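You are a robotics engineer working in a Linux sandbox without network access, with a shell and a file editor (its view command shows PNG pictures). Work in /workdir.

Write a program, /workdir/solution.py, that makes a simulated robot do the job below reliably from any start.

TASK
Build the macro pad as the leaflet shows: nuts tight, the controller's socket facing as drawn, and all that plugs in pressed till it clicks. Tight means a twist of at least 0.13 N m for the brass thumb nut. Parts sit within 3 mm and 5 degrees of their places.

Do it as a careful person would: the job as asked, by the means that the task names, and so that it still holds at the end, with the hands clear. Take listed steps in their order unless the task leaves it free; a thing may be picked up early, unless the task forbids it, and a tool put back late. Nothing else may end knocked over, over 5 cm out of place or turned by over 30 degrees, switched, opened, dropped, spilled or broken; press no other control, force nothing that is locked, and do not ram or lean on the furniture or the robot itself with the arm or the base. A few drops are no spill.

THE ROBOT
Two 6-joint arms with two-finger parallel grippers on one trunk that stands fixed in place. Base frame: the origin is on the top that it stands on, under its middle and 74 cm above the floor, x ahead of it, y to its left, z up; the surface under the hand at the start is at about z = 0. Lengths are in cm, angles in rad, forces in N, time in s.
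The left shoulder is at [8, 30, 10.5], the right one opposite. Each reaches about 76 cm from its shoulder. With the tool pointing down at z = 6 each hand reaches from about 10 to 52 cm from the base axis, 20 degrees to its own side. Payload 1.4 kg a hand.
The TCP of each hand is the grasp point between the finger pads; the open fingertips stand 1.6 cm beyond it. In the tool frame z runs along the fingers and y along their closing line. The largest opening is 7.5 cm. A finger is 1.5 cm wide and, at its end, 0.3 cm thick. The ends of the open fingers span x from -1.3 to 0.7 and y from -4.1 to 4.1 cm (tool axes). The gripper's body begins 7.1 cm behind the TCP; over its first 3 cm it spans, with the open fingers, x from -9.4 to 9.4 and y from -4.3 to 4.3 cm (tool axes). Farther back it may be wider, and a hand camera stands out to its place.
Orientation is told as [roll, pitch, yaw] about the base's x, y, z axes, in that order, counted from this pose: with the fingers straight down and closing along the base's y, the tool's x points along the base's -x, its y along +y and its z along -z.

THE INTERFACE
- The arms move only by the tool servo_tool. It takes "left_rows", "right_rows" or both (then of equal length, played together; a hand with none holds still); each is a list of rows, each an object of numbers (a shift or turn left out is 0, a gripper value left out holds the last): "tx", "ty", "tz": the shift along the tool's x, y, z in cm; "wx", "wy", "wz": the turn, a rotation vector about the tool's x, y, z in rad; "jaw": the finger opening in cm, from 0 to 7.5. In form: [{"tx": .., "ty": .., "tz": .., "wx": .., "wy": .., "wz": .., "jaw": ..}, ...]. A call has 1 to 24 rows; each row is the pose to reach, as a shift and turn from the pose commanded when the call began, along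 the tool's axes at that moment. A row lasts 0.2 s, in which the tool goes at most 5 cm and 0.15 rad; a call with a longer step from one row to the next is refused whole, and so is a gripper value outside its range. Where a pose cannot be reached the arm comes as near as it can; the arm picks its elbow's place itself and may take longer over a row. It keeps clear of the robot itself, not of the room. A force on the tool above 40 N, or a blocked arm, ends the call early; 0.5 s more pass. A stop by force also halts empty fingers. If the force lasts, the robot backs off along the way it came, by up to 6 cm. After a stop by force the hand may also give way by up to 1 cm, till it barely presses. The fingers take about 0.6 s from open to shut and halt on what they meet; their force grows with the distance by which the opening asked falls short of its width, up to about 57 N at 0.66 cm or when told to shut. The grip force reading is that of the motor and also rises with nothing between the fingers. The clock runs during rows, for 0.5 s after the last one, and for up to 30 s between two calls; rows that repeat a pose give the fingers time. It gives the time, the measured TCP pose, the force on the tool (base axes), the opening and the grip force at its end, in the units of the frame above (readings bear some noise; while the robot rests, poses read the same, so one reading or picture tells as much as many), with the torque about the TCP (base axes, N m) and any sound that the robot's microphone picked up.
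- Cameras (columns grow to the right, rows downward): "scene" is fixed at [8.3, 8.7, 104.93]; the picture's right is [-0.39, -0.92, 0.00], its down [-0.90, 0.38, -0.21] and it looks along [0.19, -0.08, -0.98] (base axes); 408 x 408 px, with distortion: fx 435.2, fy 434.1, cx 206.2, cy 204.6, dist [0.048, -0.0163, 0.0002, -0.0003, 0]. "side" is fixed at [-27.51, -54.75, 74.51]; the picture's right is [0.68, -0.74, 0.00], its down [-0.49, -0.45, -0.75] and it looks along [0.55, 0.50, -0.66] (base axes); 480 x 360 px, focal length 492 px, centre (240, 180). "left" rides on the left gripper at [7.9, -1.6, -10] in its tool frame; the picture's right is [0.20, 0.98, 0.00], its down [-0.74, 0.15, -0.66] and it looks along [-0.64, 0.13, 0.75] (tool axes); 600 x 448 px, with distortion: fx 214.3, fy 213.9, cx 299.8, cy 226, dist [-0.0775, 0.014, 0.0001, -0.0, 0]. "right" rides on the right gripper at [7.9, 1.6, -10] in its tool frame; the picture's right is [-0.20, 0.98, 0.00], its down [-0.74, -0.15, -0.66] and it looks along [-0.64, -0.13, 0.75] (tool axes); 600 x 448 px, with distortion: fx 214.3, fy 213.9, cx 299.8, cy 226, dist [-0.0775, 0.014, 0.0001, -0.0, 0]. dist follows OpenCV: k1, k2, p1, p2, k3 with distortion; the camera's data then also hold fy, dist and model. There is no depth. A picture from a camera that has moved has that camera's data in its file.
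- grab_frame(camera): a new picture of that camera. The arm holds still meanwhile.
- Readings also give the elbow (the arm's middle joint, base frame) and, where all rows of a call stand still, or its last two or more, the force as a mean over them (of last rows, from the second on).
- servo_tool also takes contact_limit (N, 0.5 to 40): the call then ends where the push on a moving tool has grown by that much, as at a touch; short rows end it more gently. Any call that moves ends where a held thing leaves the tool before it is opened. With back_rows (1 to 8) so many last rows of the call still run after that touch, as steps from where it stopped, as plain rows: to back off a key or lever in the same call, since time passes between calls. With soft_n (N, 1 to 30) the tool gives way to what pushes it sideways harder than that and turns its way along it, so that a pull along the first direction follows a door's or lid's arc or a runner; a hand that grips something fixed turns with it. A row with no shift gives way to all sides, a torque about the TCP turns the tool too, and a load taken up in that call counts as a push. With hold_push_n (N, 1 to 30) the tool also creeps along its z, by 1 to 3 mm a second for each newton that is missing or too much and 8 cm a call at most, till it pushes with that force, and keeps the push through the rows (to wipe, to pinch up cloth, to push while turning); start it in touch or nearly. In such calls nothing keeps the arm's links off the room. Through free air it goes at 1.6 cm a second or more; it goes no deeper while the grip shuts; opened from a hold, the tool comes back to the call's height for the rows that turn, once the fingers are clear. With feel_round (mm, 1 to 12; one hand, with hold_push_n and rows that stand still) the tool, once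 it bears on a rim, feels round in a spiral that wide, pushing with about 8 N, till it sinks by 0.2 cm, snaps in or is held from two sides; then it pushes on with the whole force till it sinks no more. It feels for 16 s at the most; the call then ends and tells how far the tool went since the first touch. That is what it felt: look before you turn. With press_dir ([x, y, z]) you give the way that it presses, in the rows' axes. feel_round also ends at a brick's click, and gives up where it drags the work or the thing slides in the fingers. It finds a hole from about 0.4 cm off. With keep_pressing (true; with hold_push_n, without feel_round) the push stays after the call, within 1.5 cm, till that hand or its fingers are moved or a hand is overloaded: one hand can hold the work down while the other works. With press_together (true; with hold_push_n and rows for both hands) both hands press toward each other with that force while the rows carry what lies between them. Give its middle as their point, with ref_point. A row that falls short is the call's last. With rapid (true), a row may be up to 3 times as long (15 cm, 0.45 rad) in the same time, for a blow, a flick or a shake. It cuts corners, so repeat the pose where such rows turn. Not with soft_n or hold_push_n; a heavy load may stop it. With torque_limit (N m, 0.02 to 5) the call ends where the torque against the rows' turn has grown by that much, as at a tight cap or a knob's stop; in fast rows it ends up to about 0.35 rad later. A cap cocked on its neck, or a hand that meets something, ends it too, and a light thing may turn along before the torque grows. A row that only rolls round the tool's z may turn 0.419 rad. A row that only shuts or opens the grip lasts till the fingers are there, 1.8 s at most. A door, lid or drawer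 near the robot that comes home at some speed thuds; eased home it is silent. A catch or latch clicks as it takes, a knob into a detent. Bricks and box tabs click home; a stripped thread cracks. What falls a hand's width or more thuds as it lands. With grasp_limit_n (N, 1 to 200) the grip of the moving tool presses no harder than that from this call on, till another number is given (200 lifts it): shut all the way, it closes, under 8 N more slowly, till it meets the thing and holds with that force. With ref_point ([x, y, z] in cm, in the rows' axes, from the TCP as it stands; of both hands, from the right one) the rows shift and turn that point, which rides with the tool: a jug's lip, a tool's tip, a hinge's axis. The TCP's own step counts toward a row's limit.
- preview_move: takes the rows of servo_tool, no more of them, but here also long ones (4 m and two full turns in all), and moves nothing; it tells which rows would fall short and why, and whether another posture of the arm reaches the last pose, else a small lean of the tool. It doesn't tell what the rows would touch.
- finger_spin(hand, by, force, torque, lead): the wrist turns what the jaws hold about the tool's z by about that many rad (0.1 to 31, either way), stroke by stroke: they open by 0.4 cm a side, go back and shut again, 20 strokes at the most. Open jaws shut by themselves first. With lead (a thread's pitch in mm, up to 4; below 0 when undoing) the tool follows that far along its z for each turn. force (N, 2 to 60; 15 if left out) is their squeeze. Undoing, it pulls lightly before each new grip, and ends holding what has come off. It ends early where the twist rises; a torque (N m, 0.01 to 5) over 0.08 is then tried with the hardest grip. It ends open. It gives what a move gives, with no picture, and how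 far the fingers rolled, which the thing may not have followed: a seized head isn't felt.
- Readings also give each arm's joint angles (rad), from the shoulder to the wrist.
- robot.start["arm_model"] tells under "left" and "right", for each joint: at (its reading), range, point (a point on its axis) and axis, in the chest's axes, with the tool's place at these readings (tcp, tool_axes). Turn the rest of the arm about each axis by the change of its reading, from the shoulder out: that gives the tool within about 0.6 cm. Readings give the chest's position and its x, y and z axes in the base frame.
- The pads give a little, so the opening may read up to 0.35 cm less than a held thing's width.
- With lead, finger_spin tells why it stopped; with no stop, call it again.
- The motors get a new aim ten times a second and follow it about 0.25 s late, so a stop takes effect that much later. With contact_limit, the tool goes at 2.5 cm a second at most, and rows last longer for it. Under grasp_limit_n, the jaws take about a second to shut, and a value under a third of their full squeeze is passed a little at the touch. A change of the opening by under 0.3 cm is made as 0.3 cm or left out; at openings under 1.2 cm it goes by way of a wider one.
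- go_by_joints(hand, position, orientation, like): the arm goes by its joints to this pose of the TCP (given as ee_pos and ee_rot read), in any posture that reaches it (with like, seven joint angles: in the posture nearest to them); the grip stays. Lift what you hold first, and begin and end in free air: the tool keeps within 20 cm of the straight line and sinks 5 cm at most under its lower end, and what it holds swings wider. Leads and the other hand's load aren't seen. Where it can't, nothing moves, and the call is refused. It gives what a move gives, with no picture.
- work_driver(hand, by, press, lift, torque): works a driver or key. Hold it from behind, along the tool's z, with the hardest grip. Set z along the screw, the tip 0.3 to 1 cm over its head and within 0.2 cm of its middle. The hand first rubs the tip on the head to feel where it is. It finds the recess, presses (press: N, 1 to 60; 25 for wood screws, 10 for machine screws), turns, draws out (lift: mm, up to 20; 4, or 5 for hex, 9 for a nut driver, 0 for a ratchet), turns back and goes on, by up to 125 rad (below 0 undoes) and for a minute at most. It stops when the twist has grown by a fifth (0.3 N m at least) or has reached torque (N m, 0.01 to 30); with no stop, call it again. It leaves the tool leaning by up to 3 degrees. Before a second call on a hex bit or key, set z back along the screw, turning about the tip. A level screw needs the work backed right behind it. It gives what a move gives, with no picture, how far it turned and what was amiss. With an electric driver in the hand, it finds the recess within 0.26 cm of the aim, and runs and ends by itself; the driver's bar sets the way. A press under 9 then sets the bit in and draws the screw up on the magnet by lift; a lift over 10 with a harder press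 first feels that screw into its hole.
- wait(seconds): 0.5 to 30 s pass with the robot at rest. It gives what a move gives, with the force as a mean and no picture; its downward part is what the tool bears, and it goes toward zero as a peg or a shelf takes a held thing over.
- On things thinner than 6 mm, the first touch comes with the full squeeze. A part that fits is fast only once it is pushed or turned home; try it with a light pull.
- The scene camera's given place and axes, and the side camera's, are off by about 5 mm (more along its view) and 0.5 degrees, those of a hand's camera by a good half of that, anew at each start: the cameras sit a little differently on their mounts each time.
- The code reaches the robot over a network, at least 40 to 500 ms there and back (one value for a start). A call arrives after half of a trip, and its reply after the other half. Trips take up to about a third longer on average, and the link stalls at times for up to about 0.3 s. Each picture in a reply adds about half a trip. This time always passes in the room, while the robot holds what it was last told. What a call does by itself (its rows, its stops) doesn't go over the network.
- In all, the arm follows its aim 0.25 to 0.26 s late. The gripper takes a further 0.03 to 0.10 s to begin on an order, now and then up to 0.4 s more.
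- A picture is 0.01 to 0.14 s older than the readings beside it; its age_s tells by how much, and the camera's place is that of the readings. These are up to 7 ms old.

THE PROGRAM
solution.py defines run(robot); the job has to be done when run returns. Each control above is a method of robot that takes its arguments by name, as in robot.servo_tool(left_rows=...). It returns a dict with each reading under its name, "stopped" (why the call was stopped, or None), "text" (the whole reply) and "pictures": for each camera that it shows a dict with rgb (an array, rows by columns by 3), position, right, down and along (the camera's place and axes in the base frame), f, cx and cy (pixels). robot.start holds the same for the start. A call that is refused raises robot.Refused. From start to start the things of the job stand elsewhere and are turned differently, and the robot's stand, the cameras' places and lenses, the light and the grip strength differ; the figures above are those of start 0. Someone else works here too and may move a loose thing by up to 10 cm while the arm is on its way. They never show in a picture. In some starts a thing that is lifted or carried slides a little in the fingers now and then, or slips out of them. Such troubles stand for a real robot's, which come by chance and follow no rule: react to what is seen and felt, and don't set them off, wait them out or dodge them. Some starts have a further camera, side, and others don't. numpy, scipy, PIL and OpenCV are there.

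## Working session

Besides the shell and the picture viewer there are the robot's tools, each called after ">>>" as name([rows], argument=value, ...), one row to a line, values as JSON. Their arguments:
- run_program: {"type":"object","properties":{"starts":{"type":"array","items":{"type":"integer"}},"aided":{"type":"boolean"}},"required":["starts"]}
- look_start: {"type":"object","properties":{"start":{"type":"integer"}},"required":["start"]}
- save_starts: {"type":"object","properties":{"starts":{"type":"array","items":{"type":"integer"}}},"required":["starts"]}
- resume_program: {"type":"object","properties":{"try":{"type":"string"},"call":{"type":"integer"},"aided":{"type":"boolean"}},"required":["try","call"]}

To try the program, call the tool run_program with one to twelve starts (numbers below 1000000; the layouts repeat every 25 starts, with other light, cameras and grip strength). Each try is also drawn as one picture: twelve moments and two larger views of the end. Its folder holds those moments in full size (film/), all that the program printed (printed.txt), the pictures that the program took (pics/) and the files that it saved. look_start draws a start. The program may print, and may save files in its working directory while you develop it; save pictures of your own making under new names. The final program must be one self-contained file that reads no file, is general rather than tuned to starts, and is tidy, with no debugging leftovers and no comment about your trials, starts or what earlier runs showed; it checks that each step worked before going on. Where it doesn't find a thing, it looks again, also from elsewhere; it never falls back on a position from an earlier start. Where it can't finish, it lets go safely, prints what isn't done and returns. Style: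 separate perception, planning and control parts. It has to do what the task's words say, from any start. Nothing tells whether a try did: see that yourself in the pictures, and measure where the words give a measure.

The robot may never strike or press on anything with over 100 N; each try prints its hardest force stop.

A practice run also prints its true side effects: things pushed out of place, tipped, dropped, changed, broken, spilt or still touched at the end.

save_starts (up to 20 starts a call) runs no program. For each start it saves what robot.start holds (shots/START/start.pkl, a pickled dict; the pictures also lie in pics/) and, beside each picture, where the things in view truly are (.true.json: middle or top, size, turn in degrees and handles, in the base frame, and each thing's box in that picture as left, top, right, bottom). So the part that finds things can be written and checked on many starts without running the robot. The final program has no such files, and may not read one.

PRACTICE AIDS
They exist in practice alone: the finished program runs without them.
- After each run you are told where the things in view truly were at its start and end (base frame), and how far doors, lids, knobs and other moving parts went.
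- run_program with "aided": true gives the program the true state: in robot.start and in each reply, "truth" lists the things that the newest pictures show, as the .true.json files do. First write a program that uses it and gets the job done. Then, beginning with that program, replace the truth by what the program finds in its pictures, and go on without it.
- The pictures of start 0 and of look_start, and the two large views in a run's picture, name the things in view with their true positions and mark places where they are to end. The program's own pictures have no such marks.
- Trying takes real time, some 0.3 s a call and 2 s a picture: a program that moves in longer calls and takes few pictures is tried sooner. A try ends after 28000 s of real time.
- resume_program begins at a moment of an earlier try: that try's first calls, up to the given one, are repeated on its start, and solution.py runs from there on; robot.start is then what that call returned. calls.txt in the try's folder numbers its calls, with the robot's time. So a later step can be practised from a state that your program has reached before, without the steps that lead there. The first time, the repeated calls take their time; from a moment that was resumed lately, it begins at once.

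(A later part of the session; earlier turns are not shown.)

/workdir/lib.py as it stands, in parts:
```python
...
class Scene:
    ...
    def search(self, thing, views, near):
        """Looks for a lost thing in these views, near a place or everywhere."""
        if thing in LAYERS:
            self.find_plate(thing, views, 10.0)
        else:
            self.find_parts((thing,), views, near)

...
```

```bash
cd /workdir; grep -n "" runs/046_start3/log.txt | sed -n '18,75p' | cut -c1-210; ls runs/046_start3/*.gz; grep -n "take .*\(cork\|spacer\|plate\|frame\|board\)" runs/04[26]*/log.txt | awk '{for(i=1;i<=NF;i++) if($i=="cost") print $(i+1)}' | sort -n | uniq -c | tr '\n' ';'
```

```text
18: 141.2 c72   in hand ok 108/108 [ 0.01 -0.    0.46  0.   -1.3  -0.08] true-bel [ 0.17 -0.03 -0.01] dy-0 tilt2
19: 141.2 c72   pad 95/95 good=True [ 0.01 -0.01 -0.01 -0.01]
20: 145.1 c73    ! ['stopped in row 6 (right hand): the held thing left the tool; the commanded pose is now the measured one']
21: 145.1 c73 TROUBLE the cork sheet has slipped ['lay', 'lower', 'thread', 'follow', 'play']
22: 145.1 c73    held [ 18.26 -12.89   4.26] y-50 t0.3 true-bel [-1.76 -1.11 -2.26] dy0 tilt39 w2.58 gf0.0 F[0.6, 0.8, 1.2]
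23: 147.8 c76 search cork sheet 1 views: [ 15.77 -13.95   0.15] y-49 t32.8 true-bel [ 0.69 -0.08  1.84] dy-1 tilt39
24: 147.8 c77   permits False right cost 8.7 yaw 180 lean [0. 0.] right hand would fall short: row 17, 18, 19 (row 17: the arm would meet the robot's body; short by 2.5 cm and 0.0 rad; no clear posture reaches 
25: 147.8 c77 take cork sheet [ 15.77 -13.95   0.15] y-49 t32.8 right cost 9.3 yaw 180 at [-1.6   0.    3.82] pitch 0 fit=True touch=True
26: 159.4 c79    ! ["right hand out of reach, approached as far as the arm can: row 4 (row 4: the arm would meet the robot's body; short by 0.3 cm and 0.017 rad)"]
27: 160.4 c81   confirm NO true-bel [ 0.69 -0.08  1.84] dy-1 tilt39 []
28: 160.4 c81 search cork sheet 1 views: [ 16.26 -14.02   1.9 ] y-50 t39.3 true-bel [ 0.19 -0.02  0.08] dy-0 tilt39
29: 160.4 c81 take cork sheet [ 16.26 -14.02   1.9 ] y-50 t39.3 right cost 6.8 yaw 180 at [0.   0.   2.11] pitch 0 fit=True touch=True
30: 164.6 c82    ! ["right hand out of reach, approached as far as the arm can: row 2 (row 2: the arm would meet the robot's body; short by 1.1 cm and 0.052 rad)"]
31: 165.7 c83    ! ["right hand out of reach, approached as far as the arm can: row 1 (row 1: the arm would meet the robot's body; short by 1.0 cm and 0.052 rad)"]
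32: 166.8 c84    ! ["right hand out of reach, approached as far as the arm can: row 1 (row 1: the arm would meet the robot's body; short by 2.1 cm and 0.122 rad)"]
33: 167.8 c85    ! ["right hand out of reach, approached as far as the arm can: row 1 (row 1: the arm would meet the robot's body; short by 2.2 cm and 0.122 rad)"]
34: 167.8 c86   confirm [ 0.03  0.01  0.    0.47 -0.23 -0.05] true-bel [ 0.16 -0.    0.07] dy0 tilt39 []
35: 167.8 c87    preview right hand would fall short: row 1, 2, 3 (row 1: the arm would meet the robot's body; short by 3.7 cm and 0.14 rad; no clear posture reaches the last pose from here; it does with the to
36: 167.8 c87 take cork sheet [ 16.29 -14.05   1.92] y-50 t39.7 right cost 7.2 yaw 180 at [-1.6   0.    2.13] pitch 0 fit=True touch=True
37: 172.4 c88    ! ["right hand out of reach, approached as far as the arm can: row 2 (row 2: the arm would meet the robot's body; short by 0.3 cm and 0.07 rad)"]
38: 173.4 c89    ! ["right hand out of reach, approached as far as the arm can: row 1 (row 1: the arm would meet the robot's body; short by 0.3 cm and 0.07 rad)"]
39: 174.5 c90    ! ["right hand out of reach, approached as far as the arm can: row 1 (row 1: the arm would meet the robot's body; short by 0.6 cm and 0.122 rad)"]
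40: 174.5 c91   confirm [-0.01 -0.   -0.02 -0.14  0.1   0.04] true-bel [ 0.16 -0.    0.08] dy-0 tilt39 []
41: 174.5 c92    preview right hand would fall short: row 1, 2 (row 1: the arm would meet the robot's body; short by 3.1 cm and 0.122 rad; no clear posture reaches the last pose from here; it does with the tool
42: 174.5 c92 take cork sheet [ 16.29 -14.04   1.91] y-50 t39.6 right cost 7.8 yaw 180 at [-3.2   0.    2.14] pitch 0 fit=True touch=True
43: 178.9 c93    ! ["right hand out of reach, approached as far as the arm can: row 2 (row 2: the arm would meet the robot's body; short by 0.7 cm and 0.07 rad)"]
44: 179.9 c94    ! ["right hand out of reach, approached as far as the arm can: row 1 (row 1: the arm would meet the robot's body; short by 0.6 cm and 0.052 rad)"]
45: 181.0 c95    ! ["right hand out of reach, approached as far as the arm can: row 1 (row 1: the arm would meet the robot's body; short by 1.3 cm and 0.122 rad)"]
46: 182.0 c96    ! ["right hand out of reach, approached as far as the arm can: row 1 (row 1: the arm would meet the robot's body; short by 1.2 cm and 0.122 rad)"]
47: 182.0 c97   confirm [-0.04 -0.01 -0.03 -0.32  0.17  0.21] true-bel [ 0.18 -0.03  0.1 ] dy-0 tilt39 []
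48: 182.0 c98    preview right hand would fall short: row 1, 2, 3 (row 1: the arm would meet the robot's body; short by 3.4 cm and 0.122 rad; another posture of the arm reaches the last pose)
49: 182.0 c99   permits False right cost 8.2 yaw 180 lean [0. 0.] right hand would fall short: row 2, 3, 4, 5, 6, 7 (row 2: the arm would meet the robot's body; short by 1.3 cm and 0.052 rad; another posture of
50: 182.0 c99 take cork sheet [ 16.28 -14.03   1.9 ] y-50 t39.5 right cost 7.9 yaw 180 at [1.6  0.   2.13] pitch 0 fit=True touch=True
51: 187.2 c101   confirm [ 0.03 -0.2  -0.07 -0.21 -0.07  0.39] true-bel [0.23 0.09 0.27] dy-0 tilt39 []
52: 187.2 c102    preview right hand would fall short: row 1, 2, 3 (row 1: the arm would meet the robot's body; short by 0.7 cm and 0.0 rad; no clear posture reaches the last pose from here; it does with the to
53: 187.2 c103   permits False right cost 8.5 yaw 180 lean [0. 0.] right hand would fall short: row 6, 7 (row 6: the arm would meet the robot's body; short by 2.0 cm and 0.0 rad; another posture of the arm reac
54: 187.2 c104   permits False right cost 8.8 yaw 180 lean [0. 0.] right hand would fall short: row 3, 4, 5, 6, 7 (row 3: the arm would meet the robot's body; short by 0.5 cm and 0.035 rad; no clear posture rea
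55: 187.2 c104 take cork sheet [ 16.26 -14.01   1.9 ] y-50 t39.4 right cost 8.9 yaw 180 at [-1.39 -0.    2.22] pitch 11 fit=True touch=True
56: 193.1 c106   confirm [ 0.03 -0.11 -0.06 -0.06 -0.08  0.34] true-bel [0.2  0.01 0.2 ] dy-0 tilt39 []
57: 193.1 c107    preview right hand would fall short: row 2, 3 (row 2: the arm would meet the robot's body; short by 1.3 cm and 0.0 rad; no clear posture reaches the last pose from here; it does with the tool 
58: 193.1 c107 take cork sheet [ 16.26 -13.99   1.89] y-50 t39.4 right cost 8.9 yaw 180 at [-0.21  0.    2.21] pitch 11 fit=True touch=True
59: 197.9 c108    ! ["right hand out of reach, approached as far as the arm can: row 3 (row 3: the arm would meet the robot's body; short by 0.2 cm and 0.052 rad)"]
60: 198.9 c109    ! ["right hand out of reach, approached as far as the arm can: row 1 (row 1: the arm would meet the robot's body; short by 0.4 cm and 0.14 rad)"]
61: 199.9 c110    ! ["right hand out of reach, approached as far as the arm can: row 1 (row 1: the arm would meet the robot's body; short by 0.3 cm and 0.105 rad)"]
62: 201.0 c111    ! ["right hand out of reach, approached as far as the arm can: row 1 (row 1: the arm would meet the robot's body; short by 0.3 cm and 0.105 rad)"]
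63: 202.0 c112    ! ["right hand out of reach, approached as far as the arm can: row 1 (row 1: the arm would meet the robot's body; short by 0.3 cm and 0.105 rad)"]
64: 203.1 c113    ! ["right hand out of reach, approached as far as the arm can: row 1 (row 1: the arm would meet the robot's body; short by 0.3 cm and 0.105 rad)"]
65: 204.2 c114    ! ["right hand out of reach, approached as far as the arm can: row 1 (row 1: the arm would meet the robot's body; short by 0.4 cm and 0.105 rad)"]
66: 205.2 c115    ! ["right hand out of reach, approached as far as the arm can: row 1 (row 1: the arm would meet the robot's body; short by 0.3 cm and 0.105 rad)"]
67: 206.3 c116    ! ["right hand out of reach, approached as far as the arm can: row 1 (row 1: the arm would meet the robot's body; short by 0.3 cm and 0.105 rad)"]
68: 207.3 c117    ! ["right hand out of reach, approached as far as the arm can: row 1 (row 1: the arm would meet the robot's body; short by 0.3 cm and 0.105 rad)"]
69: 208.3 c118    ! ["right hand out of reach, approached as far as the arm can: row 1 (row 1: the arm would meet the robot's body; short by 0.3 cm and 0.105 rad)"]
70: 209.4 c119    ! ["right hand out of reach, approached as far as the arm can: row 1 (row 1: the arm would meet the robot's body; short by 0.3 cm and 0.105 rad)"]
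71: 210.5 c120    ! ["right hand out of reach, approached as far as the arm can: row 1 (row 1: the arm would meet the robot's body; short by 0.3 cm and 0.105 rad)"]
72: 210.5 c120 TROUBLE the arm did not get there ['lay', 'lower', 'fetch', 'take', 'follow']
73: 210.5 c120 take cork sheet [ 16.26 -13.99   1.89] y-50 t39.4 right cost 9.0 yaw 180 at [1.39 0.   2.21] pitch 11 fit=True touch=True
74: 214.1 c121    ! ["right hand out of reach, approached as far as the arm can: row 2 (row 2: the arm would meet the robot's body; short by 0.8 cm and 0.087 rad)"]
75: 215.2 c122    ! ["right hand out of reach, approached as far as the arm can: row 1 (row 1: the arm would meet the robot's body; short by 0.7 cm and 0.087 rad)"]
runs/046_start3/step01.pkl.gz
runs/046_start3/step02.pkl.gz
     21 0.0;      4 0.1;     42 0.2;      1 0.3;      1 0.4;      4 0.5;      1 0.6;      7 0.7;     22 0.8;      6 0.9;      2 1.0;      1 1.1;      4 1.2;      1 1.3;      4 1.4;      3 1.7;      2 2.1;      1 2.2;      1 2.9;      1 3.0;      1 3.5;      1 3.8;      1 3.9;      1 6.8;      1 7.2;      1 7.8;      1 7.9;      2 8.9;      1 9.0;      2 9.3;      1 9.8;      1 10.1;
```

```bash
cd /workdir; grep -n "" runs/046_start3/log.txt | sed -n '76,400p' | grep -v "out of reach" | cut -c1-190; tail -3 runs/046_start3/log.txt | cut -c1-300; grep -c "out of reach" runs/046*/log.txt; grep -h "out of reach" runs/04[26]*/log.txt | grep -v "robot's body" | sed 's/.*(row [0-9]*: //' | cut -c1-60 | sed 's/[0-9.]\+//g' | sort | uniq -c; sed -n 1,60p src/20_kinematics.py
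```

```text
87: 226.8 c133 TROUBLE the arm did not get there ['lay', 'lower', 'fetch', 'take', 'follow']
88: 226.8 c134   permits True right cost 9.8 yaw 180 lean [0. 0.] 
89: 226.8 c134 take cork sheet [ 16.26 -13.99   1.89] y-50 t39.4 right cost 9.3 yaw 180 at [-2.99 -0.    2.23] pitch 11 fit=True touch=True
90: 231.6 c136   confirm [-0.02  0.01  0.01  0.13  0.15 -0.02] true-bel [ 0.21 -0.07  0.07] dy-0 tilt39 []
91: 231.6 c137    preview right hand would fall short: row 1 (row 1: the arm would meet the robot's body; short by 0.5 cm and 0.0 rad; another posture of the arm reaches the last pose)
92: 231.6 c138   permits True right cost 9.8 yaw 180 lean [0. 0.] 
93: 231.6 c139   permits True right cost 9.8 yaw 180 lean [0. 0.] 
94: 231.6 c139 take cork sheet [ 16.25 -13.98   1.9 ] y-50 t39.4 right cost 9.8 yaw 180 at [-4.39 -0.    2.26] pitch 23 fit=True touch=True
95: 237.8 c141   confirm [ 0.12 -0.02 -0.04 -0.47 -0.57  0.14] true-bel [0.11 0.04 0.13] dy0 tilt39 []
97: 249.0 c151    ! ['stopped in row 1 (right hand): the force on the tool passed its limit at 43 N (the readings are from after the stop); the commanded pose is now the measured one']
98: 249.0 c151 TROUBLE stopped in row 1 (right hand): the force on the tool passed its limit at 43 N (the readings are from after the stop); the commanded pose is now the measured one ['take
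99: 249.0 c151    fingers [ 12.48 -12.29   3.72] y-36 t138.4 w6.78 gf0.0 F[0.9, -0.3, 0.6]
100: 250.5 c153 take cork sheet [ 16.26 -13.98   1.89] y-50 t39.4 right cost 10.1 yaw 180 at [-1.81  0.    2.22] pitch 11 fit=True touch=True
114: 268.1 c166 TROUBLE the arm did not get there ['lay', 'lower', 'fetch', 'take', 'follow']
115: 268.1 c166 GAVE UP
121: 278.9 c172 end real 403 s
 272.5 c170    ! ["right hand out of reach, approached as far as the arm can: row 1 (row 1: the arm would meet the robot's body; short by 1.4 cm and 0.122 rad)"]
 273.6 c171    ! ["right hand out of reach, approached as far as the arm can: row 1 (row 1: the arm would meet the robot's body; short by 1.3 cm and 0.122 rad)"]
 278.9 c172 end real 403 s
runs/046_start11/log.txt:0
runs/046_start12/log.txt:0
runs/046_start13/log.txt:3
runs/046_start2/log.txt:0
runs/046_start21/log.txt:0
runs/046_start23/log.txt:0
runs/046_start3/log.txt:57
runs/046_start4/log.txt:0
runs/046_start5/log.txt:0
runs/046_start7/log.txt:0
runs/046_start8/log.txt:0
runs/046_start9/log.txt:0
      2 the arm can't take that pose from this posture; short by 
# ================================================================ arm model

JOINTS = [0, 1, 3, 4, 5, 6]      # the third of the seven readings is a dummy


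def angle_about(axis, start, end):
    start, end = start - axis * (axis @ start), end - axis * (axis @ end)
    return math.atan2(axis @ cross(start, end), start @ end)


class Chain:
    """Forward and inverse kinematics of one arm as its motors tell them."""

    def __init__(self, model, chest):
        self.rest = np.array(model["at"])[JOINTS]
        self.limits = np.array(model["range"])[JOINTS]
        self.axes = unit(np.array(model["axis"])[JOINTS])
        self.points = np.array(model["point"])[JOINTS] + chest
        axes = Rotation.from_matrix(np.array(model["tool_axes"]).T).as_matrix()
        self.tool = pose(axes, np.array(model["tcp"]) + chest)
        self.wrist = self.points[5] + self.axes[5] * (self.axes[5] @ (self.points[4] - self.points[5]))
        self.foot = self.points[0][:2]

    def forward(self, joints):
        """The tool's pose, and each joint's axis and a point on it."""
        frame, axes, points = np.eye(4), [], []
        for axis, point, angle in zip(self.axes, self.points, joints - self.rest):
            axes.append(frame[:3, :3] @ axis)
            points.append(carry(frame, point))
            turn = rotation(axis * angle)
            frame = frame @ pose(turn, point - turn @ point)
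        return frame @ self.tool, np.array(axes), np.array(points)

    def solve(self, target, stretch=False):
        """The elbow-up joint angles for a tool pose, limits aside; if it is too far, None or a stretched arm."""
        swing, hinge, _, _, nod, roll = self.axes
        base, shoulder, elbow, knuckle = self.points[:4]
        motion = target @ inverse(self.tool)
        wrist = carry(motion, self.wrist)
        q1 = angle_about(swing, self.wrist - base, wrist - base)
        back = rotation(-q1 * swing)
        wrist, turn = base + back @ (wrist - base), back @ motion[:3, :3]
        side = hinge @ cross(nod, roll)
        q5 = (math.asin(np.clip(hinge @ turn @ roll, -1, 1)) - math.asin(hinge @ roll)) * np.sign(side)
        pitch = angle_about(hinge, rotation(q5 * nod) @ roll, turn @ roll)
        q6 = angle_about(roll, nod, rotation(-q5 * nod) @ rotation(-pitch * hinge) @ turn @ nod)
        span = wrist + rotation(pitch * hinge) @ (knuckle - self.wrist) - shoulder
        upper, fore = elbow - shoulder, knuckle - elbow
        cosine = (span @ span - upper @ upper - fore @ fore) / (2 * norm(upper) * norm(fore))
        if abs(cosine) > 1 and not stretch:
            return None
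        q3 = math.acos(np.clip(cosine, -1, 1)) - angle_about(hinge, upper, fore)
        q2 = angle_about(hinge, upper + rotation(q3 * hinge) @ fore, span)
        joints = self.rest + [q1, q2, q3, pitch - q2 - q3, q5, q6]
        joints[[0, 5]] = wrapped(joints[[0, 5]])
        return joints

    def slack(self, joints):
        """How far each joint is from the nearer end of its range."""
        return np.minimum(joints - self.limits[:, 0], self.limits[:, 1] - joints)
```

```bash
cd /workdir; grep -n "" runs/046_start4/log.txt | sed -n '1,22p' | cut -c1-250; grep -n -A40 "===== 22" runs/046_start4/log.txt | cut -c1-230; ls runs/046_start4/*.gz | tail -3; ls runs | tail -8
```

```text
1:   0.0 c0 ===== 0 look round (real 0 s, cpu 0)
2:  61.6 c34 tour 18 views
3:  61.6 c34 table -75.0 -1 leaflet 49.0
4:  61.6 c34 plates top  [ 37.18 -15.14   1.5 ] y101 t0.0 n8; swit [ 23.81 -14.85   1.51] y-87 t0.1 n8; circ [ 26.72 -67.07   1.36] y-18 t0.6 n6; spac [ 39.71 -61.67   1.4 ] y90 t0.1 n5; cork [ 38.38 -38.84   1.4 ] y94 t0.1 n9; base [ 24.19 -38.23   
5:  61.6 c34 finds green keycap 0.97 [16. -6.]; red keycap 0.96 [ 10. -21.]; red switch 0.95 [ 17. -40.]; green switch 0.94 [ 14. -49.]; yellow switch 0.94 [ 12. -57.]; nut 0.92 [ 45. -15.]; nut 0.90 [ 32. -42.]; blue keycap 0.87 [ 45. -44.]; knob 0.
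6:  61.6 c34 ===== 1 set up the base (real 110 s, cpu 13)
7:  61.6 c35   permits False right cost 1.8 yaw -90 lean [ 0.   -0.42] right hand would fall short: row 13, 14, 15, 16, 17 (row 13: the arm would meet the robot's body; short by 1.2 cm and 4.485 rad; no clear posture reac
8:  61.6 c36   permits False right cost 2.2 yaw -90 lean [ 0.   -0.61] right hand would fall short: row 13, 14, 15, 16, 17 (row 13: the arm would meet the robot's body; short by 1.1 cm and 4.259 rad; no clear posture reac
9:  61.6 c37   permits False right cost 3.0 yaw -75 lean [ 0.16 -0.59] right hand would fall short: row 13, 14, 15, 16 (row 13: the arm would meet the robot's body; short by 0.9 cm and 0.052 rad; no clear posture reaches 
10:  61.6 c38   permits False right cost 3.0 yaw -75 lean [ 0.05 -0.2 ] right hand would fall short: row 16, 17, 18, 19 (row 16: the arm would meet the robot's body; short by 2.8 cm and 0.0 rad; no clear posture reaches th
11:  61.6 c39   permits False right cost 3.1 yaw -90 lean [ 0.  -0.2] right hand would fall short: row 13, 14, 15, 16, 17 (row 13: the arm would meet the robot's body; short by 0.7 cm and 3.316 rad; no clear posture reac
12:  61.6 c40   permits False right cost 3.2 yaw -105 lean [-0.11 -0.41] right hand would fall short: row 13, 15, 16, 17, 18 (row 13: the arm would meet the robot's body; short by 0.9 cm and 3.787 rad; no clear posture reac
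13:  61.6 c41   permits False right cost 3.3 yaw -75 lean [ 0.11 -0.41] right hand would fall short: row 13, 14, 15, 16 (row 13: the arm would meet the robot's body; short by 1.0 cm and 0.052 rad; no clear posture reaches 
14:  61.6 c42   permits False right cost 3.5 yaw -105 lean [-0.16 -0.59] right hand would fall short: row 13, 15, 16, 17, 18 (row 13: the arm would meet the robot's body; short by 1.1 cm and 4.032 rad; no clear posture reac
15:  61.6 c43   permits False right cost 4.2 yaw -60 lean [ 0.31 -0.53] right hand would fall short: row 12, 13, 14, 15 (row 12: the arm would meet the robot's body; short by 0.7 cm and 0.052 rad; no clear posture reaches 
16:  61.6 c44   permits False right cost 4.5 yaw -90 lean [ 0.   -0.84] right hand would fall short: row 13, 14, 15, 16, 17 (row 13: the arm would meet the robot's body; short by 1.0 cm and 4.014 rad; no clear posture reac
17:  61.6 c45   permits False right cost 4.6 yaw -75 lean [ 0.22 -0.81] right hand would fall short: row 13, 14, 15, 16 (row 13: the arm would meet the robot's body; short by 1.0 cm and 0.122 rad; no clear posture reaches 
18:  61.6 c46   permits False right cost 4.6 yaw -60 lean [ 0.42 -0.73] right hand would fall short: row 13, 14, 15 (row 13: the arm would meet the robot's body; short by 2.3 cm and 0.017 rad; no clear posture reaches the 
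19:  61.6 c47   permits False right cost 5.0 yaw -45 lean [ 0.6 -0.6] right hand would fall short: row 13, 14 (row 13: the arm would meet the robot's body; short by 1.9 cm and 0.0 rad; no clear posture reaches the last p
20:  61.6 c48   permits False right cost 5.4 yaw -120 lean [-0.31 -0.53] right hand would fall short: row 13, 16, 17, 18, 19 (row 13: the arm would meet the robot's body; short by 0.7 cm and 3.473 rad; no clear posture reac
21:  61.6 c49   permits False right cost 5.6 yaw -105 lean [-0.22 -0.81] right hand would fall short: row 13, 15, 16, 17, 18 (row 13: the arm would meet the robot's body; short by 0.9 cm and 3.944 rad; no clear posture reac
22:  61.6 c50   permits False right cost 7.1 yaw -120 lean [-0.42 -0.73] right hand would fall short: row 13, 16, 17, 18, 19 (row 13: the arm would meet the robot's body; short by 1.0 cm and 3.944 rad; no clear posture reac
554:1773.8 c1141 ===== 22 plug in the knob (real 4210 s, cpu 80)
555-1773.8 c1142   permits False right cost 7.3 yaw -135 lean [-0.6 -0.6] right hand would fall short: row 9, 10, 11, 12 (row 9: the arm would meet the robot's body; short by 0.6 cm and 0.035 rad; no clear posture reaches th
556-1773.8 c1142 TROUBLE there is no way to move the knob ['<module>', 'attempt', 'insert', 'fetch', 'put_aside']
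557-1773.8 c1142 TROUBLE there is no way to move the knob ['<module>', 'attempt', 'insert', 'fetch', 'put_aside']
558-1773.8 c1142 TROUBLE there is no way to move the knob ['<module>', 'attempt', 'insert', 'fetch', 'put_aside']
559-1773.8 c1142 TROUBLE there is no way to move the knob ['<module>', 'attempt', 'insert', 'fetch', 'put_aside']
560-1773.8 c1142 TROUBLE there is no way to move the knob ['<module>', 'attempt', 'insert', 'fetch', 'put_aside']
561-1773.8 c1142 GAVE UP
562-1773.8 c1142 DONE
563-1779.5 c1143 end real 4218 s
runs/046_start4/step20.pkl.gz
runs/046_start4/step21.pkl.gz
runs/046_start4/step22.pkl.gz
046_start5
046_start7
046_start8
046_start9
047_start4
048_start4
049_start4
050_start4
```

```bash
cd /workdir; cat runs/050*/log.txt | cut -c1-200 | head -30; grep -n "blue switch" runs/046_start13/log.txt | head -3 | cut -c1-150; grep -A14 "take blue switch" runs/046_start13/log.txt | head -24 | cut -c1-200; grep -B3 -A8 "passed its limit" runs/046_start7/log.txt | cut -c1-200;  grep -B6 -A3 "beside the display" runs/046_start2/log.txt runs/046_start23/log.txt | cut -c17-220
```

```text
  66.5 c2   -60  0.3  1.4 34B1.3 4B0.4  |  0.6  0.4 34B0.3 4B0.3  |  1.0 -0.5 4B1.2  ok     |  1.5 -1.5 ok     ok     |
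  66.5 c2   -53 -0.0  1.4 4B0.4  4B0.3  |  0.4  0.4 ok     ok     |  0.8 -0.5 ok     ok     |  1.3 -1.5 ok     ok     |
  66.5 c2   -45 -0.4  1.4 4B0.9  4B0.7  |  0.1  0.4 ok     ok     |  0.6 -0.5 ok     ok     |  1.1 -1.5 ok     ok     |
  66.5 c2   -38 -0.6  1.4 4B1.2  4B1.0  | -0.2  0.4 ok     ok     |  0.4 -0.5 ok     ok     |  0.9 -1.5 ok     ok     |
  66.5 c2   -30 -0.9  1.4 4B1.6  4B1.2  | -0.4  0.4 4B0.4  4B0.3  |  0.1 -0.5 ok     ok     |  0.7 -1.5 ok     ok     |
  66.5 c2   -22 -1.1  1.4 34B0.4 4B1.4  | -0.6  0.4 4B0.6  4B0.5  | -0.1 -0.5 ok     ok     |  0.5 -1.5 ok     ok     |
  66.5 c2   -15 -1.2  1.4 34B0.4 4B1.6  | -0.8  0.4 4B0.8  4B0.7  | -0.3 -0.5 ok     ok     |  0.2 -1.5 ok     ok     |
  66.5 c2    -7 -1.3  1.4 34B0.5 4B1.7  | -0.9  0.4 4B0.9  4B0.8  | -0.5 -0.5 ok     ok     | -0.0 -1.5 ok     ok     |
  66.5 c2     0 -1.3  1.4 34B0.8 4B1.8  | -1.0  0.4 4B1.2  4B1.0  | -0.7 -0.5 ok     ok     | -0.2 -1.5 ok     ok     |
  66.5 c2 [[-2.58309, 3.01942], [-1.53589, 2.05949], [0.03491, 3.05433], [-1.53589, 1.53589], [0.03491, 3.10669], [-2.05949, 2.05949]] [-0.    0.   -0.01 -0.02 -0.02 -0.  ] [-0.23  0.44  2.3   1.25  1
  66.5 c2 end real 22.436184883117676
5:  70.8 c36 finds red switch 1.00 [ 24. -10.]; knob 0.98 [ 47. -48.]; yellow keycap 0.97 [15. -1.]; green keycap 0.96 [ 32. -13.]; green switch 0.94 
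149: 573.0 c337 finds yellow switch 1.00 [ 28. -15.]; knob 0.98 [ 47. -48.]; yellow keycap 0.96 [15. -1.]; red keycap 0.93 [39.  6.]; red switch 0.91 
364:1508.3 c902 ===== 17 plug in the blue switch (real 2782 s, cpu 60)
1508.3 c902 take blue switch [ 20.22 -48.47   0.  ] y83 t0.0 right cost 2.0 yaw -90 at [0.  0.  2.4] pitch 0 fit=True touch=False
1512.7 c904   confirm [-0.01 -0.1   0.    0.    0.    1.93] true-bel [-0.02  0.09  0.05] dy-0 tilt0 ['ch 0.90']
1524.0 c914   shut w0.31 tips 1.14 moved -0.01
1529.8 c918   shut w1.39 tips 0.02 moved -0.03
1535.5 c922   shut w1.39 tips 0.17 moved 0.02
1540.7 c926   shut w1.39 tips 0.77 moved 0.07
1540.7 c926   closed w1.39 gf46.0 F[0.3, -0.5, -1.5] [-0.15 -0.22  0.07 -0.15 -0.04  0.41]
1542.9 c928   in hand NO 3/20 [ 0.13 -0.    0.    0.   -0.   -0.  ] true-bel [-0.03  0.01  0.07] dy-2 tilt98
1542.9 c928   taken w1.39 gf54.6 F[-0.2, 0.7, -0.9] held [-0.    0.15  0.07  0.    0.    0.  ] true-bel [-0.03  0.01  0.07] dy-2 tilt98
1551.3 c931   in hand NO 1/18 [ 0.01  0.    0.   -0.   -0.    0.  ] true-bel [ 0.22 -0.03  0.1 ] dy0 tilt98
1551.3 c931   pad 71/137 good=True [-0.07 -0.   -0.08  0.14]
1557.7 c937   in hand NO 1/19 [ 0.05  0.    0.   -0.   -0.    0.  ] true-bel [0.15 0.1  0.13] dy-1 tilt97
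1557.7 c937   pad 65/123 good=True [ 0.04  0.03 -0.07 -0.08]
1557.7 c937   rim [-0.14  0.34  0.5 ] held moved [ 0.03  0.01 -0.06] w1.39 gf54.5 F[-0.3, 0.4, 5.0] true-bel [0.15 0.13 0.07] dy-1 tilt97 yaw -180 True err -0.06
1588.8 c951   seek False 14 [-0.07 -0.01  0.5 ] [ 0.02 -0.08  0.49] [-0.09 -0.17  0.51] [-0.17 -0.05  0.5 ] [-0.04  0.05  0.51] [0.05 0.01 0.51] [ 0.18 -0.14  0.5 ] [ 0.03 -0.18  0.49] [-0.21  0.07  0
--
1712.4 c1021 take blue switch#1 [ 24.01 -13.01   0.  ] y10 t0.0 right cost 1.3 yaw 0 at [0.69 0.   1.98] pitch 28 fit=False touch=False
1717.7 c1023   confirm [0.06 0.04 0.   0.   0.   1.04] true-bel [0.23 0.06 0.02] dy-180 tilt97 ['#1 0.80']
1731.7 c1035   in hand NO 5/21 [ 0.19  0.08  0.1   0.    0.   -0.  ] true-bel [0.17 0.04 0.01] dy176 tilt96
1731.7 c1035   taken w1.43 gf56.2 F[-1.3, -0.6, 0.9] held [-0.01  0.   -0.05  0.    0.    0.  ] true-bel [0.17 0.04 0.  ] dy176 tilt96
1731.7 c1035 put blue switch [ 28.79 -16.87   0.67] y10 t68.8
1742.9 c1042   put [ 28.93 -16.84   0.67] y10 t0.0 true-bel [-0.83 -0.06 -0.65] dy0 tilt0
1742.9 c1042 search blue switch 1 views: [ 27.86 -17.06   0.  ] y100 t0.0 true-bel [0.24 0.16 0.05] dy-0 tilt0
1742.9 c1042 take blue switch [ 27.86 -17.06   0.  ] y100 t0.0 right cost 0.3 yaw 0 at [0.  0.  2.4] pitch 0 fit=True touch=False
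 991.6 c606 ===== 14 plug in the red switch (real 1699 s, cpu 60)
 991.6 c606 take red switch [ 20.08 -51.31   0.  ] y81 t0.0 right cost 0.0 yaw 180 at [0.  0.  2.4] pitch 0 fit=True touch=False
 998.7 c609   confirm [ 0.01 -0.05  0.    0.    0.    1.18] true-bel [0.07 0.1  0.05] dy-1 tilt0 ['ch 0.99']
1008.3 c620    ! ['stopped in row 1 (right hand): the force on the tool passed its limit at 40 N (the readings are from after the stop); the commanded pose is now the measured one']
1008.3 c620 TROUBLE stopped in row 1 (right hand): the force on the tool passed its limit at 40 N (the readings are from after the stop); the commanded pose is now the measured one ['take', 'close_on'
1008.3 c620    fingers [ 20.09 -51.37   3.22] y82 t179.5 w0.03 gf0.0 F[0.3, -1.5, 3.2]
1010.6 c623 take red switch [ 20.13 -51.3    0.  ] y-8 t0.0 right cost 0.1 yaw 0 at [0.  0.  2.4] pitch 0 fit=True touch=False
1014.4 c625   confirm [0.94 0.08 0.   0.   0.   0.8 ] true-bel [ 0.02 -0.04  0.05] dy-1 tilt0 ['ch 0.99']
1026.4 c635   shut w0.27 tips 1.17 moved 0.19
1031.8 c639   shut w1.36 tips 0.75 moved -0.15
1031.8 c639   closed w1.36 gf60.3 F[-0.2, 1.5, 0.0] [-0.07 -0.06  0.09  0.19 -0.29 -0.17]
1033.4 c641   in hand ok 14/17 [ 0.09 -0.01  0.    0.   -0.   -0.  ] true-bel [ 0.11 -0.03  0.02] dy0 tilt0
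1033.4 c641   taken w1.36 gf60.1 F[0.4, 0.2, -0.9] held [-0.18 -0.01  0.09 -0.   -0.    0.  ] true-bel [ 0.11 -0.03  0.02] dy0 tilt0
log.txt- 800.9 c498   seek True 5 [-0.08 -0.    0.51] [ 0.04 -0.07  0.52] [-0.03  0.04  0.49] [0.08 0.01 0.4 ] W0.10
log.txt- 803.9 c500    ! ['heard: snap']
log.txt- 805.4 c501   home True [-0.01 -0.01  0.  ] w0.88 gf52.2 F[0.7, 0.4, 6.2] true-bel [ 0.17 -0.1   0.16] dy-1 tilt1
log.txt- 808.6 c503 ===== 13 plug in the display (real 1410 s, cpu 40)
log.txt- 808.6 c503 take display [ 47.21 -17.18   0.  ] y5 t0.0 right cost 2.4 yaw 0 at [0.   0.   1.98] pitch 0 fit=True touch=False
log.txt- 811.7 c505   confirm [0.08 0.08 0.   0.   0.   0.59] true-bel [ 0.12 -0.01  0.01] dy-0 tilt0 ['ay 0.96']
log.txt: 818.5 c512 TROUBLE something beside the display is in the fingers' way ['attempt', 'insert', 'fetch', 'take', 'close_on']
log.txt- 818.5 c512    fingers [ 47.01 -17.17   2.78] y-174 t179.5 w3.89 gf0.0 F[-3.7, 0.4, 6.5]
log.txt- 819.8 c514 take display [ 47.28 -17.09   0.  ] y-174 t0.0 right cost 2.3 yaw 180 at [ 0.31 -0.    1.94] pitch 11 fit=False touch=False
log.txt- 821.9 c516   confirm [ 0.01 -0.14  0.    0.    0.   -0.1 ] true-bel [ 0.14 -0.14  0.01] dy0 tilt0 ['ay 0.97']

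/log.txt- 817.5 c512   seek True 1 [ 0.02 -0.02  0.28]
/log.txt- 820.5 c514    ! ['heard: snap']
/log.txt- 822.0 c515   home True [ 0.03 -0.03 -0.02] w0.87 gf56.6 F[1.5, 0.1, 8.4] true-bel [-0.02  0.11  0.16] dy0 tilt0
/log.txt- 824.3 c517 ===== 13 plug in the display (real 1568 s, cpu 43)
/log.txt- 824.3 c517 take display [40.08  8.54  0.  ] y-0 t0.0 left cost 5.0 yaw 0 at [0.   0.   1.98] pitch 0 fit=True touch=False
/log.txt- 832.5 c520   confirm [0.15 0.02 0.   0.   0.   0.07] true-bel [-0.23 -0.05  0.01] dy1 tilt0 ['ay 0.89']
/log.txt: 839.9 c528 TROUBLE something beside the display is in the fingers' way ['attempt', 'insert', 'fetch', 'take', 'close_on']
/log.txt- 839.9 c528    fingers [40.19  8.64  2.83] y180 t179.7 w3.85 gf0.1 F[1.4, -1.4, 8.5]
/log.txt- 841.2 c530 take display [40.23  8.55  0.  ] y180 t0.0 left cost 4.5 yaw 90 at [0.   0.   1.86] pitch 0 fit=False touch=False
/log.txt- 845.3 c532   confirm [ 0.1   0.32  0.    0.    0.   -2.46] true-bel [-0.13  0.26  0.01] dy4 tilt0 ['ay 0.80']
```

```bash
cd /workdir; for d in runs/046*; do awk '/ take /{n=0; t=$4" "$5; if($0 ~ /fit=True/) f=1; else f=0} /shut w/{n++; if(f && t ~ /switch/ && t !~ /plate/) printf("%s %s>%.2f(%s) ", n==1?"|":"", $4, $6-$8, $8)}' $d/log.txt; echo; done | sed 's/  / /g'
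```

```text
| w1.35>0.85(-0.10) | w1.35>1.01(-0.18) | w1.35>0.98(-0.21) | w1.35>0.87(-0.02) 
| w1.33>0.84(0.05) | w1.33>0.86(0.00) | w1.33>0.90(-0.16) | w1.33>0.88(-0.03) 
| w1.36>0.90(-0.03) | w1.36>0.95(-0.07) | w1.36>0.90(-0.00) | w1.36>0.80(0.04) | w0.31>1.15(-0.01) w1.39>0.05(-0.03) w1.39>0.15(0.02) w1.39>0.70(0.07) | w1.36>0.84(-0.06) 
| w1.36>0.92(-0.05) | w1.36>0.92(-0.22) w1.36>0.70(0.07) | w1.43>1.00(-0.26) w1.36>0.77(0.08) | w1.36>0.84(-0.18) w1.36>0.70(0.12) | w1.36>0.86(0.10) 
| w1.35>1.00(-0.19) | w1.35>0.83(0.05) | w1.35>0.90(-0.06) | w1.36>0.88(-0.13) 
| w1.35>0.97(-0.10) | w1.36>0.94(0.01) | w1.35>0.86(-0.04) | w1.35>0.85(0.03) 

| w1.36>0.83(-0.07) | w0.32>0.93(0.30) w1.36>0.89(-0.15) | w1.36>0.93(-0.08) | w1.34>0.85(0.03) 
| w1.37>0.83(-0.04) | w1.37>0.96(-0.06) | w1.44>0.92(-0.19) w1.37>0.77(0.12) | w1.37>0.90(-0.05) 
| w0.27>0.98(0.19) w1.36>0.90(-0.15) | w1.36>0.76(0.07) | w1.36>1.00(-0.21) | w1.33>0.92(-0.07) 
| w1.34>0.87(-0.02) | w1.34>0.93(-0.05) | w1.34>0.97(-0.17) | w1.34>0.96(-0.09) | w1.34>0.90(-0.15) 
| w1.36>0.92(-0.14) | w1.36>0.89(-0.04) | w1.36>0.83(-0.00) | w1.36>0.69(0.19) 
```

```bash
cd /workdir; cat > tmp/ih.py <<'E'
import glob,re,collections
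for d in sorted(glob.glob('runs/04[26]*/log.txt')):
    out=[];cur=None
    for l in open(d):
        m=re.search(r' take (.*?) \[.*fit=(\w+)',l)
        if m:
            cur=[m[1]] if m[2]=='True' and not any(k in m[1] for k in ('cork','board','plate','spacer','frame','base')) else None
            if cur: out.append(cur)
        m=re.search(r'in hand (\w+) (\d+)/(\d+)',l)
        if m and cur: cur.append((m[1],int(m[2]),int(m[3])))
        if cur and 'seek False' in l: cur.append('F')
        if cur and 'seek True' in l: cur.append('T')
    for c in out:
        if any(isinstance(x,tuple) and x[0]=='NO' for x in c[1:]) or 'F' in c: print(d[5:16],c[0],*[x if isinstance(x,str) else f"{'' if x[0]=='ok' else '!'}{x[1]}/{x[2]}" for x in c[1:]])
E
python3 tmp/ih.py; grep -n "IN_HAND" src/*.py
```

```text
042_start0/ display !13/21 !4/21 14/21 T
042_start0/ red switch !10/16 13/17 11/16 T
042_start0/ green switch !9/16 !6/15 !8/15 T
042_start0/ blue switch 14/20 15/19 !12/21 T
042_start0/ red keycap 16/16 !9/16 !7/16 T
042_start0/ yellow keycap 18/18 18/18 !6/17 T
042_start0/ green keycap 19/19 !10/19 !12/19 T
042_start0/ blue keycap 18/18 18/18 !9/18 T
042_start1/ display !13/22 !8/21 !11/22 T !8/25 22/22 T
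042_start1/ yellow switch 13/13 !4/14 10/13 T
042_start1/ green switch 12/14 !8/14 11/12 T
042_start1/ blue switch 11/16 !10/16 11/13 T
042_start1/ red keycap 15/15 !8/15 12/15 T
042_start1/ yellow keycap 15/15 12/15 !8/15 T
042_start10 nut 15/15 13/15 !9/15 T
042_start10 controller 12/15 11/16 !6/15 T
042_start10 display 22/22 !12/22 17/21 T
042_start10 green switch !11/17 !10/17 12/16 T
042_start10 red keycap 20/20 !9/20 !11/20 T
042_start10 yellow keycap 17/17 !11/17 16/17 T
042_start10 green keycap 18/18 17/18 !11/19 T
042_start10 blue keycap 13/13 11/13 !8/13 T
042_start10 knob 16/16 !4/17 !3/17 T
042_start16 controller 12/15 11/15 !4/15 T
042_start16 display 17/23 !5/22 !8/22 T
042_start16 red switch 13/17 !8/16 12/16 T
042_start16 yellow switch 14/15 !8/15 13/15 T
042_start16 green switch 9/12 !5/11 !7/11 T
042_start16 blue switch 15/17 !11/17 !5/17 T
042_start16 red keycap 18/18 !9/17 !8/17 T
042_start16 yellow keycap 16/16 13/16 !8/16 T
042_start16 green keycap 18/18 !9/17 !8/17 T
042_start16 knob 17/17 !5/16 !5/16 T
042_start17 controller 14/17 !8/16 !5/16 T
042_start17 display 21/22 !12/23 !14/22 T
042_start17 red switch 13/16 !6/17 11/15 F 15/17 14/16 T
042_start2/ display 23/23 !12/23 16/23 T
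042_start2/ red switch 14/17 13/18 12/18 F 14/18 12/18 T
042_start2/ yellow switch 14/16 13/16 !10/16 T
042_start2/ green switch !10/16 !8/17 !4/16 T
042_start2/ blue switch !10/16 12/16 !10/16 T
042_start2/ red keycap 17/17 17/17 !8/18 T
042_start2/ yellow keycap 17/17 !9/17 14/17 T
042_start2/ green keycap 15/15 13/15 !6/16 F !8/16 !6/15 T
042_start2/ blue keycap 17/17 !10/17
042_start21 nut 15/15 12/15 !9/14 T
042_start21 controller 17/18 14/18 13/18 T 16/22 !13/23 F 16/20 15/20 T
042_start21 blue switch 12/16 !9/16 12/16 T
042_start21 red keycap 15/17 !7/18 !10/18 T
042_start21 yellow keycap 18/18 18/18 !8/18 T
042_start4/ nut 12/15 15/15 !7/14 T
042_start4/ controller 14/18 13/18 !9/19 T
042_start4/ display 21/22 !11/22 !14/22 F !9/23 !13/23 F !9/23 !14/23 F
042_start4/ red switch 15/18 18/18 !10/18 T
042_start4/ yellow switch 11/16 13/16 !10/16 T
042_start4/ green switch !8/16 !10/16 14/17 T
042_start4/ blue switch 13/17 !11/17 13/16 T
042_start6/ controller 17/17 16/17 12/17 F 16/17 12/18 T
042_start6/ display 21/22 !8/24 22/22 T
042_start6/ yellow switch 13/17 !10/16 15/17 T
042_start6/ red keycap 18/18 !7/18 !12/20 T
042_start6/ yellow keycap 16/16 14/16 !10/16 T
042_start9/ yellow switch 15/16 !7/16 15/16 T
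042_start9/ green switch 13/16 !5/16 13/16 T
046_start11 nut 17/17 17/17 12/17 F 13/17 14/17 T
046_start11 nut 15/15 14/15 !10/16 T
046_start11 red switch 14/17 16/17 !10/16 T
046_start11 yellow switch 12/13 !7/13 11/13 T
046_start11 green switch 13/18 !11/17 !11/17 T
046_start11 blue switch 14/18 !9/18 !8/18 T
046_start11 red keycap 19/19 14/19 !11/19 T
046_start11 yellow keycap 18/18 18/18 !10/17 T
046_start11 green keycap 18/18 !11/18 !10/18 T
046_start11 blue keycap 19/19 18/18 !8/17 T
046_start11 knob 17/17 !5/17 !4/18 T
046_start12 nut !10/16 16/17 15/17 T
046_start12 red switch 14/20 20/21 !10/19 T
046_start12 yellow switch !11/17 !10/18 14/18 T
046_start12 green switch !11/17 11/16 !7/17 T
046_start12 blue switch 12/17 !11/17 12/18 T
046_start12 red keycap 19/19 !12/19 !11/21 T
046_start12 yellow keycap 17/17 12/17 !11/17 T
046_start12 green keycap 19/19 14/19 !7/19 T
046_start12 knob 17/17 !7/17 !7/17 T
046_start13 nut 15/15 12/15 !9/15 T
046_start13 yellow switch !5/20 !2/17 !0/16 F !0/16 !0/16 F !0/16 !0/16 F !0/16 !0/16 F
046_start13 yellow switch 15/20 !11/20 19/20 T
046_start13 blue switch !3/20 !1/18 !1/19 F !3/18 !1/19 F !3/19 !4/20 F !1/17 !1/19 F
046_start13 blue switch !11/18 12/17 15/18 T
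046_start13 red keycap 16/17 13/17 !4/17 T
046_start13 yellow keycap 21/21 !9/20 !12/20 T
046_start13 green keycap 18/18 13/19 !10/18 T
046_start13 blue keycap 17/17 12/17 !10/17 T
046_start13 knob 16/17 !8/17 !7/17 T
046_start2/ controller 17/18 17/18 12/18 F 16/18 16/19 T
046_start2/ yellow switch !8/16 !6/16 14/16 T
046_start2/ green switch 12/16 !9/16 !9/16 T
046_start2/ blue switch !11/18 !10/18 12/18 F 13/18 !5/18 T
046_start2/ red keycap 18/18 18/19 !10/18 T
046_start2/ yellow keycap 18/18 12/18 !11/17 T
046_start2/ green keycap 17/17 13/18 !10/18 T
046_start2/ blue keycap 19/19 !8/19 18/19 !11/19 !11/17 T
046_start2/ knob 18/18 !8/18 !7/18 T
046_start21 nut 15/15 16/16 !11/17 T
046_start21 yellow switch 13/16 !10/16 13/16 T
046_start21 green switch 14/18 13/18 !10/18 T
046_start21 blue switch 14/17 !11/18 !8/17 T
046_start21 red keycap 15/17 13/18 !11/18 T
046_start21 green keycap 17/17 !11/17 !9/17 T
046_start21 blue keycap 19/19 !9/16 !7/18 T
046_start21 knob 18/18 !7/19 !7/18 T
046_start23 display 20/23 !8/23 !14/23 T
046_start23 blue switch !11/17 12/17 13/17 T
046_start23 red keycap 18/18 14/18 !10/18 T
046_start23 yellow keycap 16/16 14/16 !9/16 T
046_start23 green keycap 16/16 12/16 !8/16 T
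046_start23 blue keycap 21/21 15/21 !12/21 15/21 14/21 T
046_start23 knob 18/18 !5/18 !4/18 T
046_start4/ nut 15/15 12/14 11/15 F 13/15 11/15 T
046_start4/ display 17/22 !4/22 15/22 T
046_start4/ red switch 12/16 14/16 !10/17 T
046_start4/ yellow switch 16/18 !9/18 !10/18 T
046_start4/ green switch 14/18 !6/17 !11/17 T
046_start4/ blue switch 14/18 12/18 !9/19 T
046_start4/ red keycap 19/19 14/19 !9/19 T
046_start4/ yellow keycap 19/19 16/19 !9/16 T
046_start4/ green keycap 16/16 11/16 !7/16 T
046_start4/ blue keycap 17/17 !10/16 12/17 T
046_start5/ nut 15/15 15/15 !9/15 T
046_start5/ nut 16/16 !10/17 11/16 T
046_start5/ display 20/23 15/23 17/22 T !16/26 24/25 F 20/25 23/26 T
046_start5/ red switch 14/18 14/17 !12/19 T
046_start5/ yellow switch 15/18 !6/18 15/18 T
046_start5/ green switch !10/16 12/16 !5/16 T
046_start5/ blue switch 14/18 !10/18 !8/18 F !10/18 12/18 T
046_start5/ red keycap 17/17 12/16 !10/18 T
046_start5/ yellow keycap 14/14 10/14 !7/14 T
046_start5/ green keycap 16/17 13/17 !5/18 F !11/18 !10/17 T
046_start5/ blue keycap 15/15 15/15 !8/14 T
046_start5/ knob 16/16 11/16 !6/16 T
046_start7/ controller 12/16 !10/18 !10/17 T
046_start7/ display 22/23 !12/25 !11/23 T
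046_start7/ yellow switch !11/17 12/17 12/17 T
046_start7/ green switch 13/17 !5/17 !11/19 T
046_start7/ blue switch 13/17 !11/18 13/16 T
046_start7/ red keycap 19/19 14/19 !10/19 T
046_start7/ yellow keycap 19/19 13/19 !9/18 T
046_start7/ green keycap 17/17 !5/17 !6/17 T
046_start7/ blue keycap 19/19 14/19 !9/17 F !11/20 15/18 T
046_start7/ knob 18/18 !7/18 !8/19 T
046_start8/ nut 17/17 16/16 !11/17 T
046_start8/ controller 12/16 13/17 !10/16 F 11/16 10/15 T
046_start8/ display 19/23 !7/24 15/22 T
046_start8/ red switch 12/18 12/18 16/18 F 12/18 !9/18 T
046_start8/ yellow switch 13/18 13/18 18/19 F 17/19 18/18 T
046_start8/ blue switch !10/17 !11/17 12/17 T
046_start8/ yellow keycap 19/19 14/19 !9/18 T
046_start8/ green keycap 17/17 17/17 !9/16 T
046_start8/ blue keycap 18/18 12/18 !11/17 T
046_start8/ knob 16/16 !6/17 !3/17 T
046_start9/ display 16/21 !8/23 17/22 T
046_start9/ red switch 14/17 !10/18 13/16 T
046_start9/ yellow switch 14/19 !9/19 16/20 T
046_start9/ blue switch !10/17 !11/17 !11/18 T
046_start9/ red keycap 16/16 11/16 !10/16 T
046_start9/ green keycap 18/18 13/18 !10/18 T
046_start9/ blue keycap 18/18 13/18 !11/18 T
046_start9/ knob 16/16 !7/15 !6/16 T
src/33_parts.py:5:IN_HAND = np.array([0.2, 0.2, 0.03, 0.001, 0.001, 0.001])     # the same in the fingers, which square it up
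src/33_parts.py:155:    fit = Fit([view], thing, guess, IN_HAND, (5, 3, 2, 2))
```

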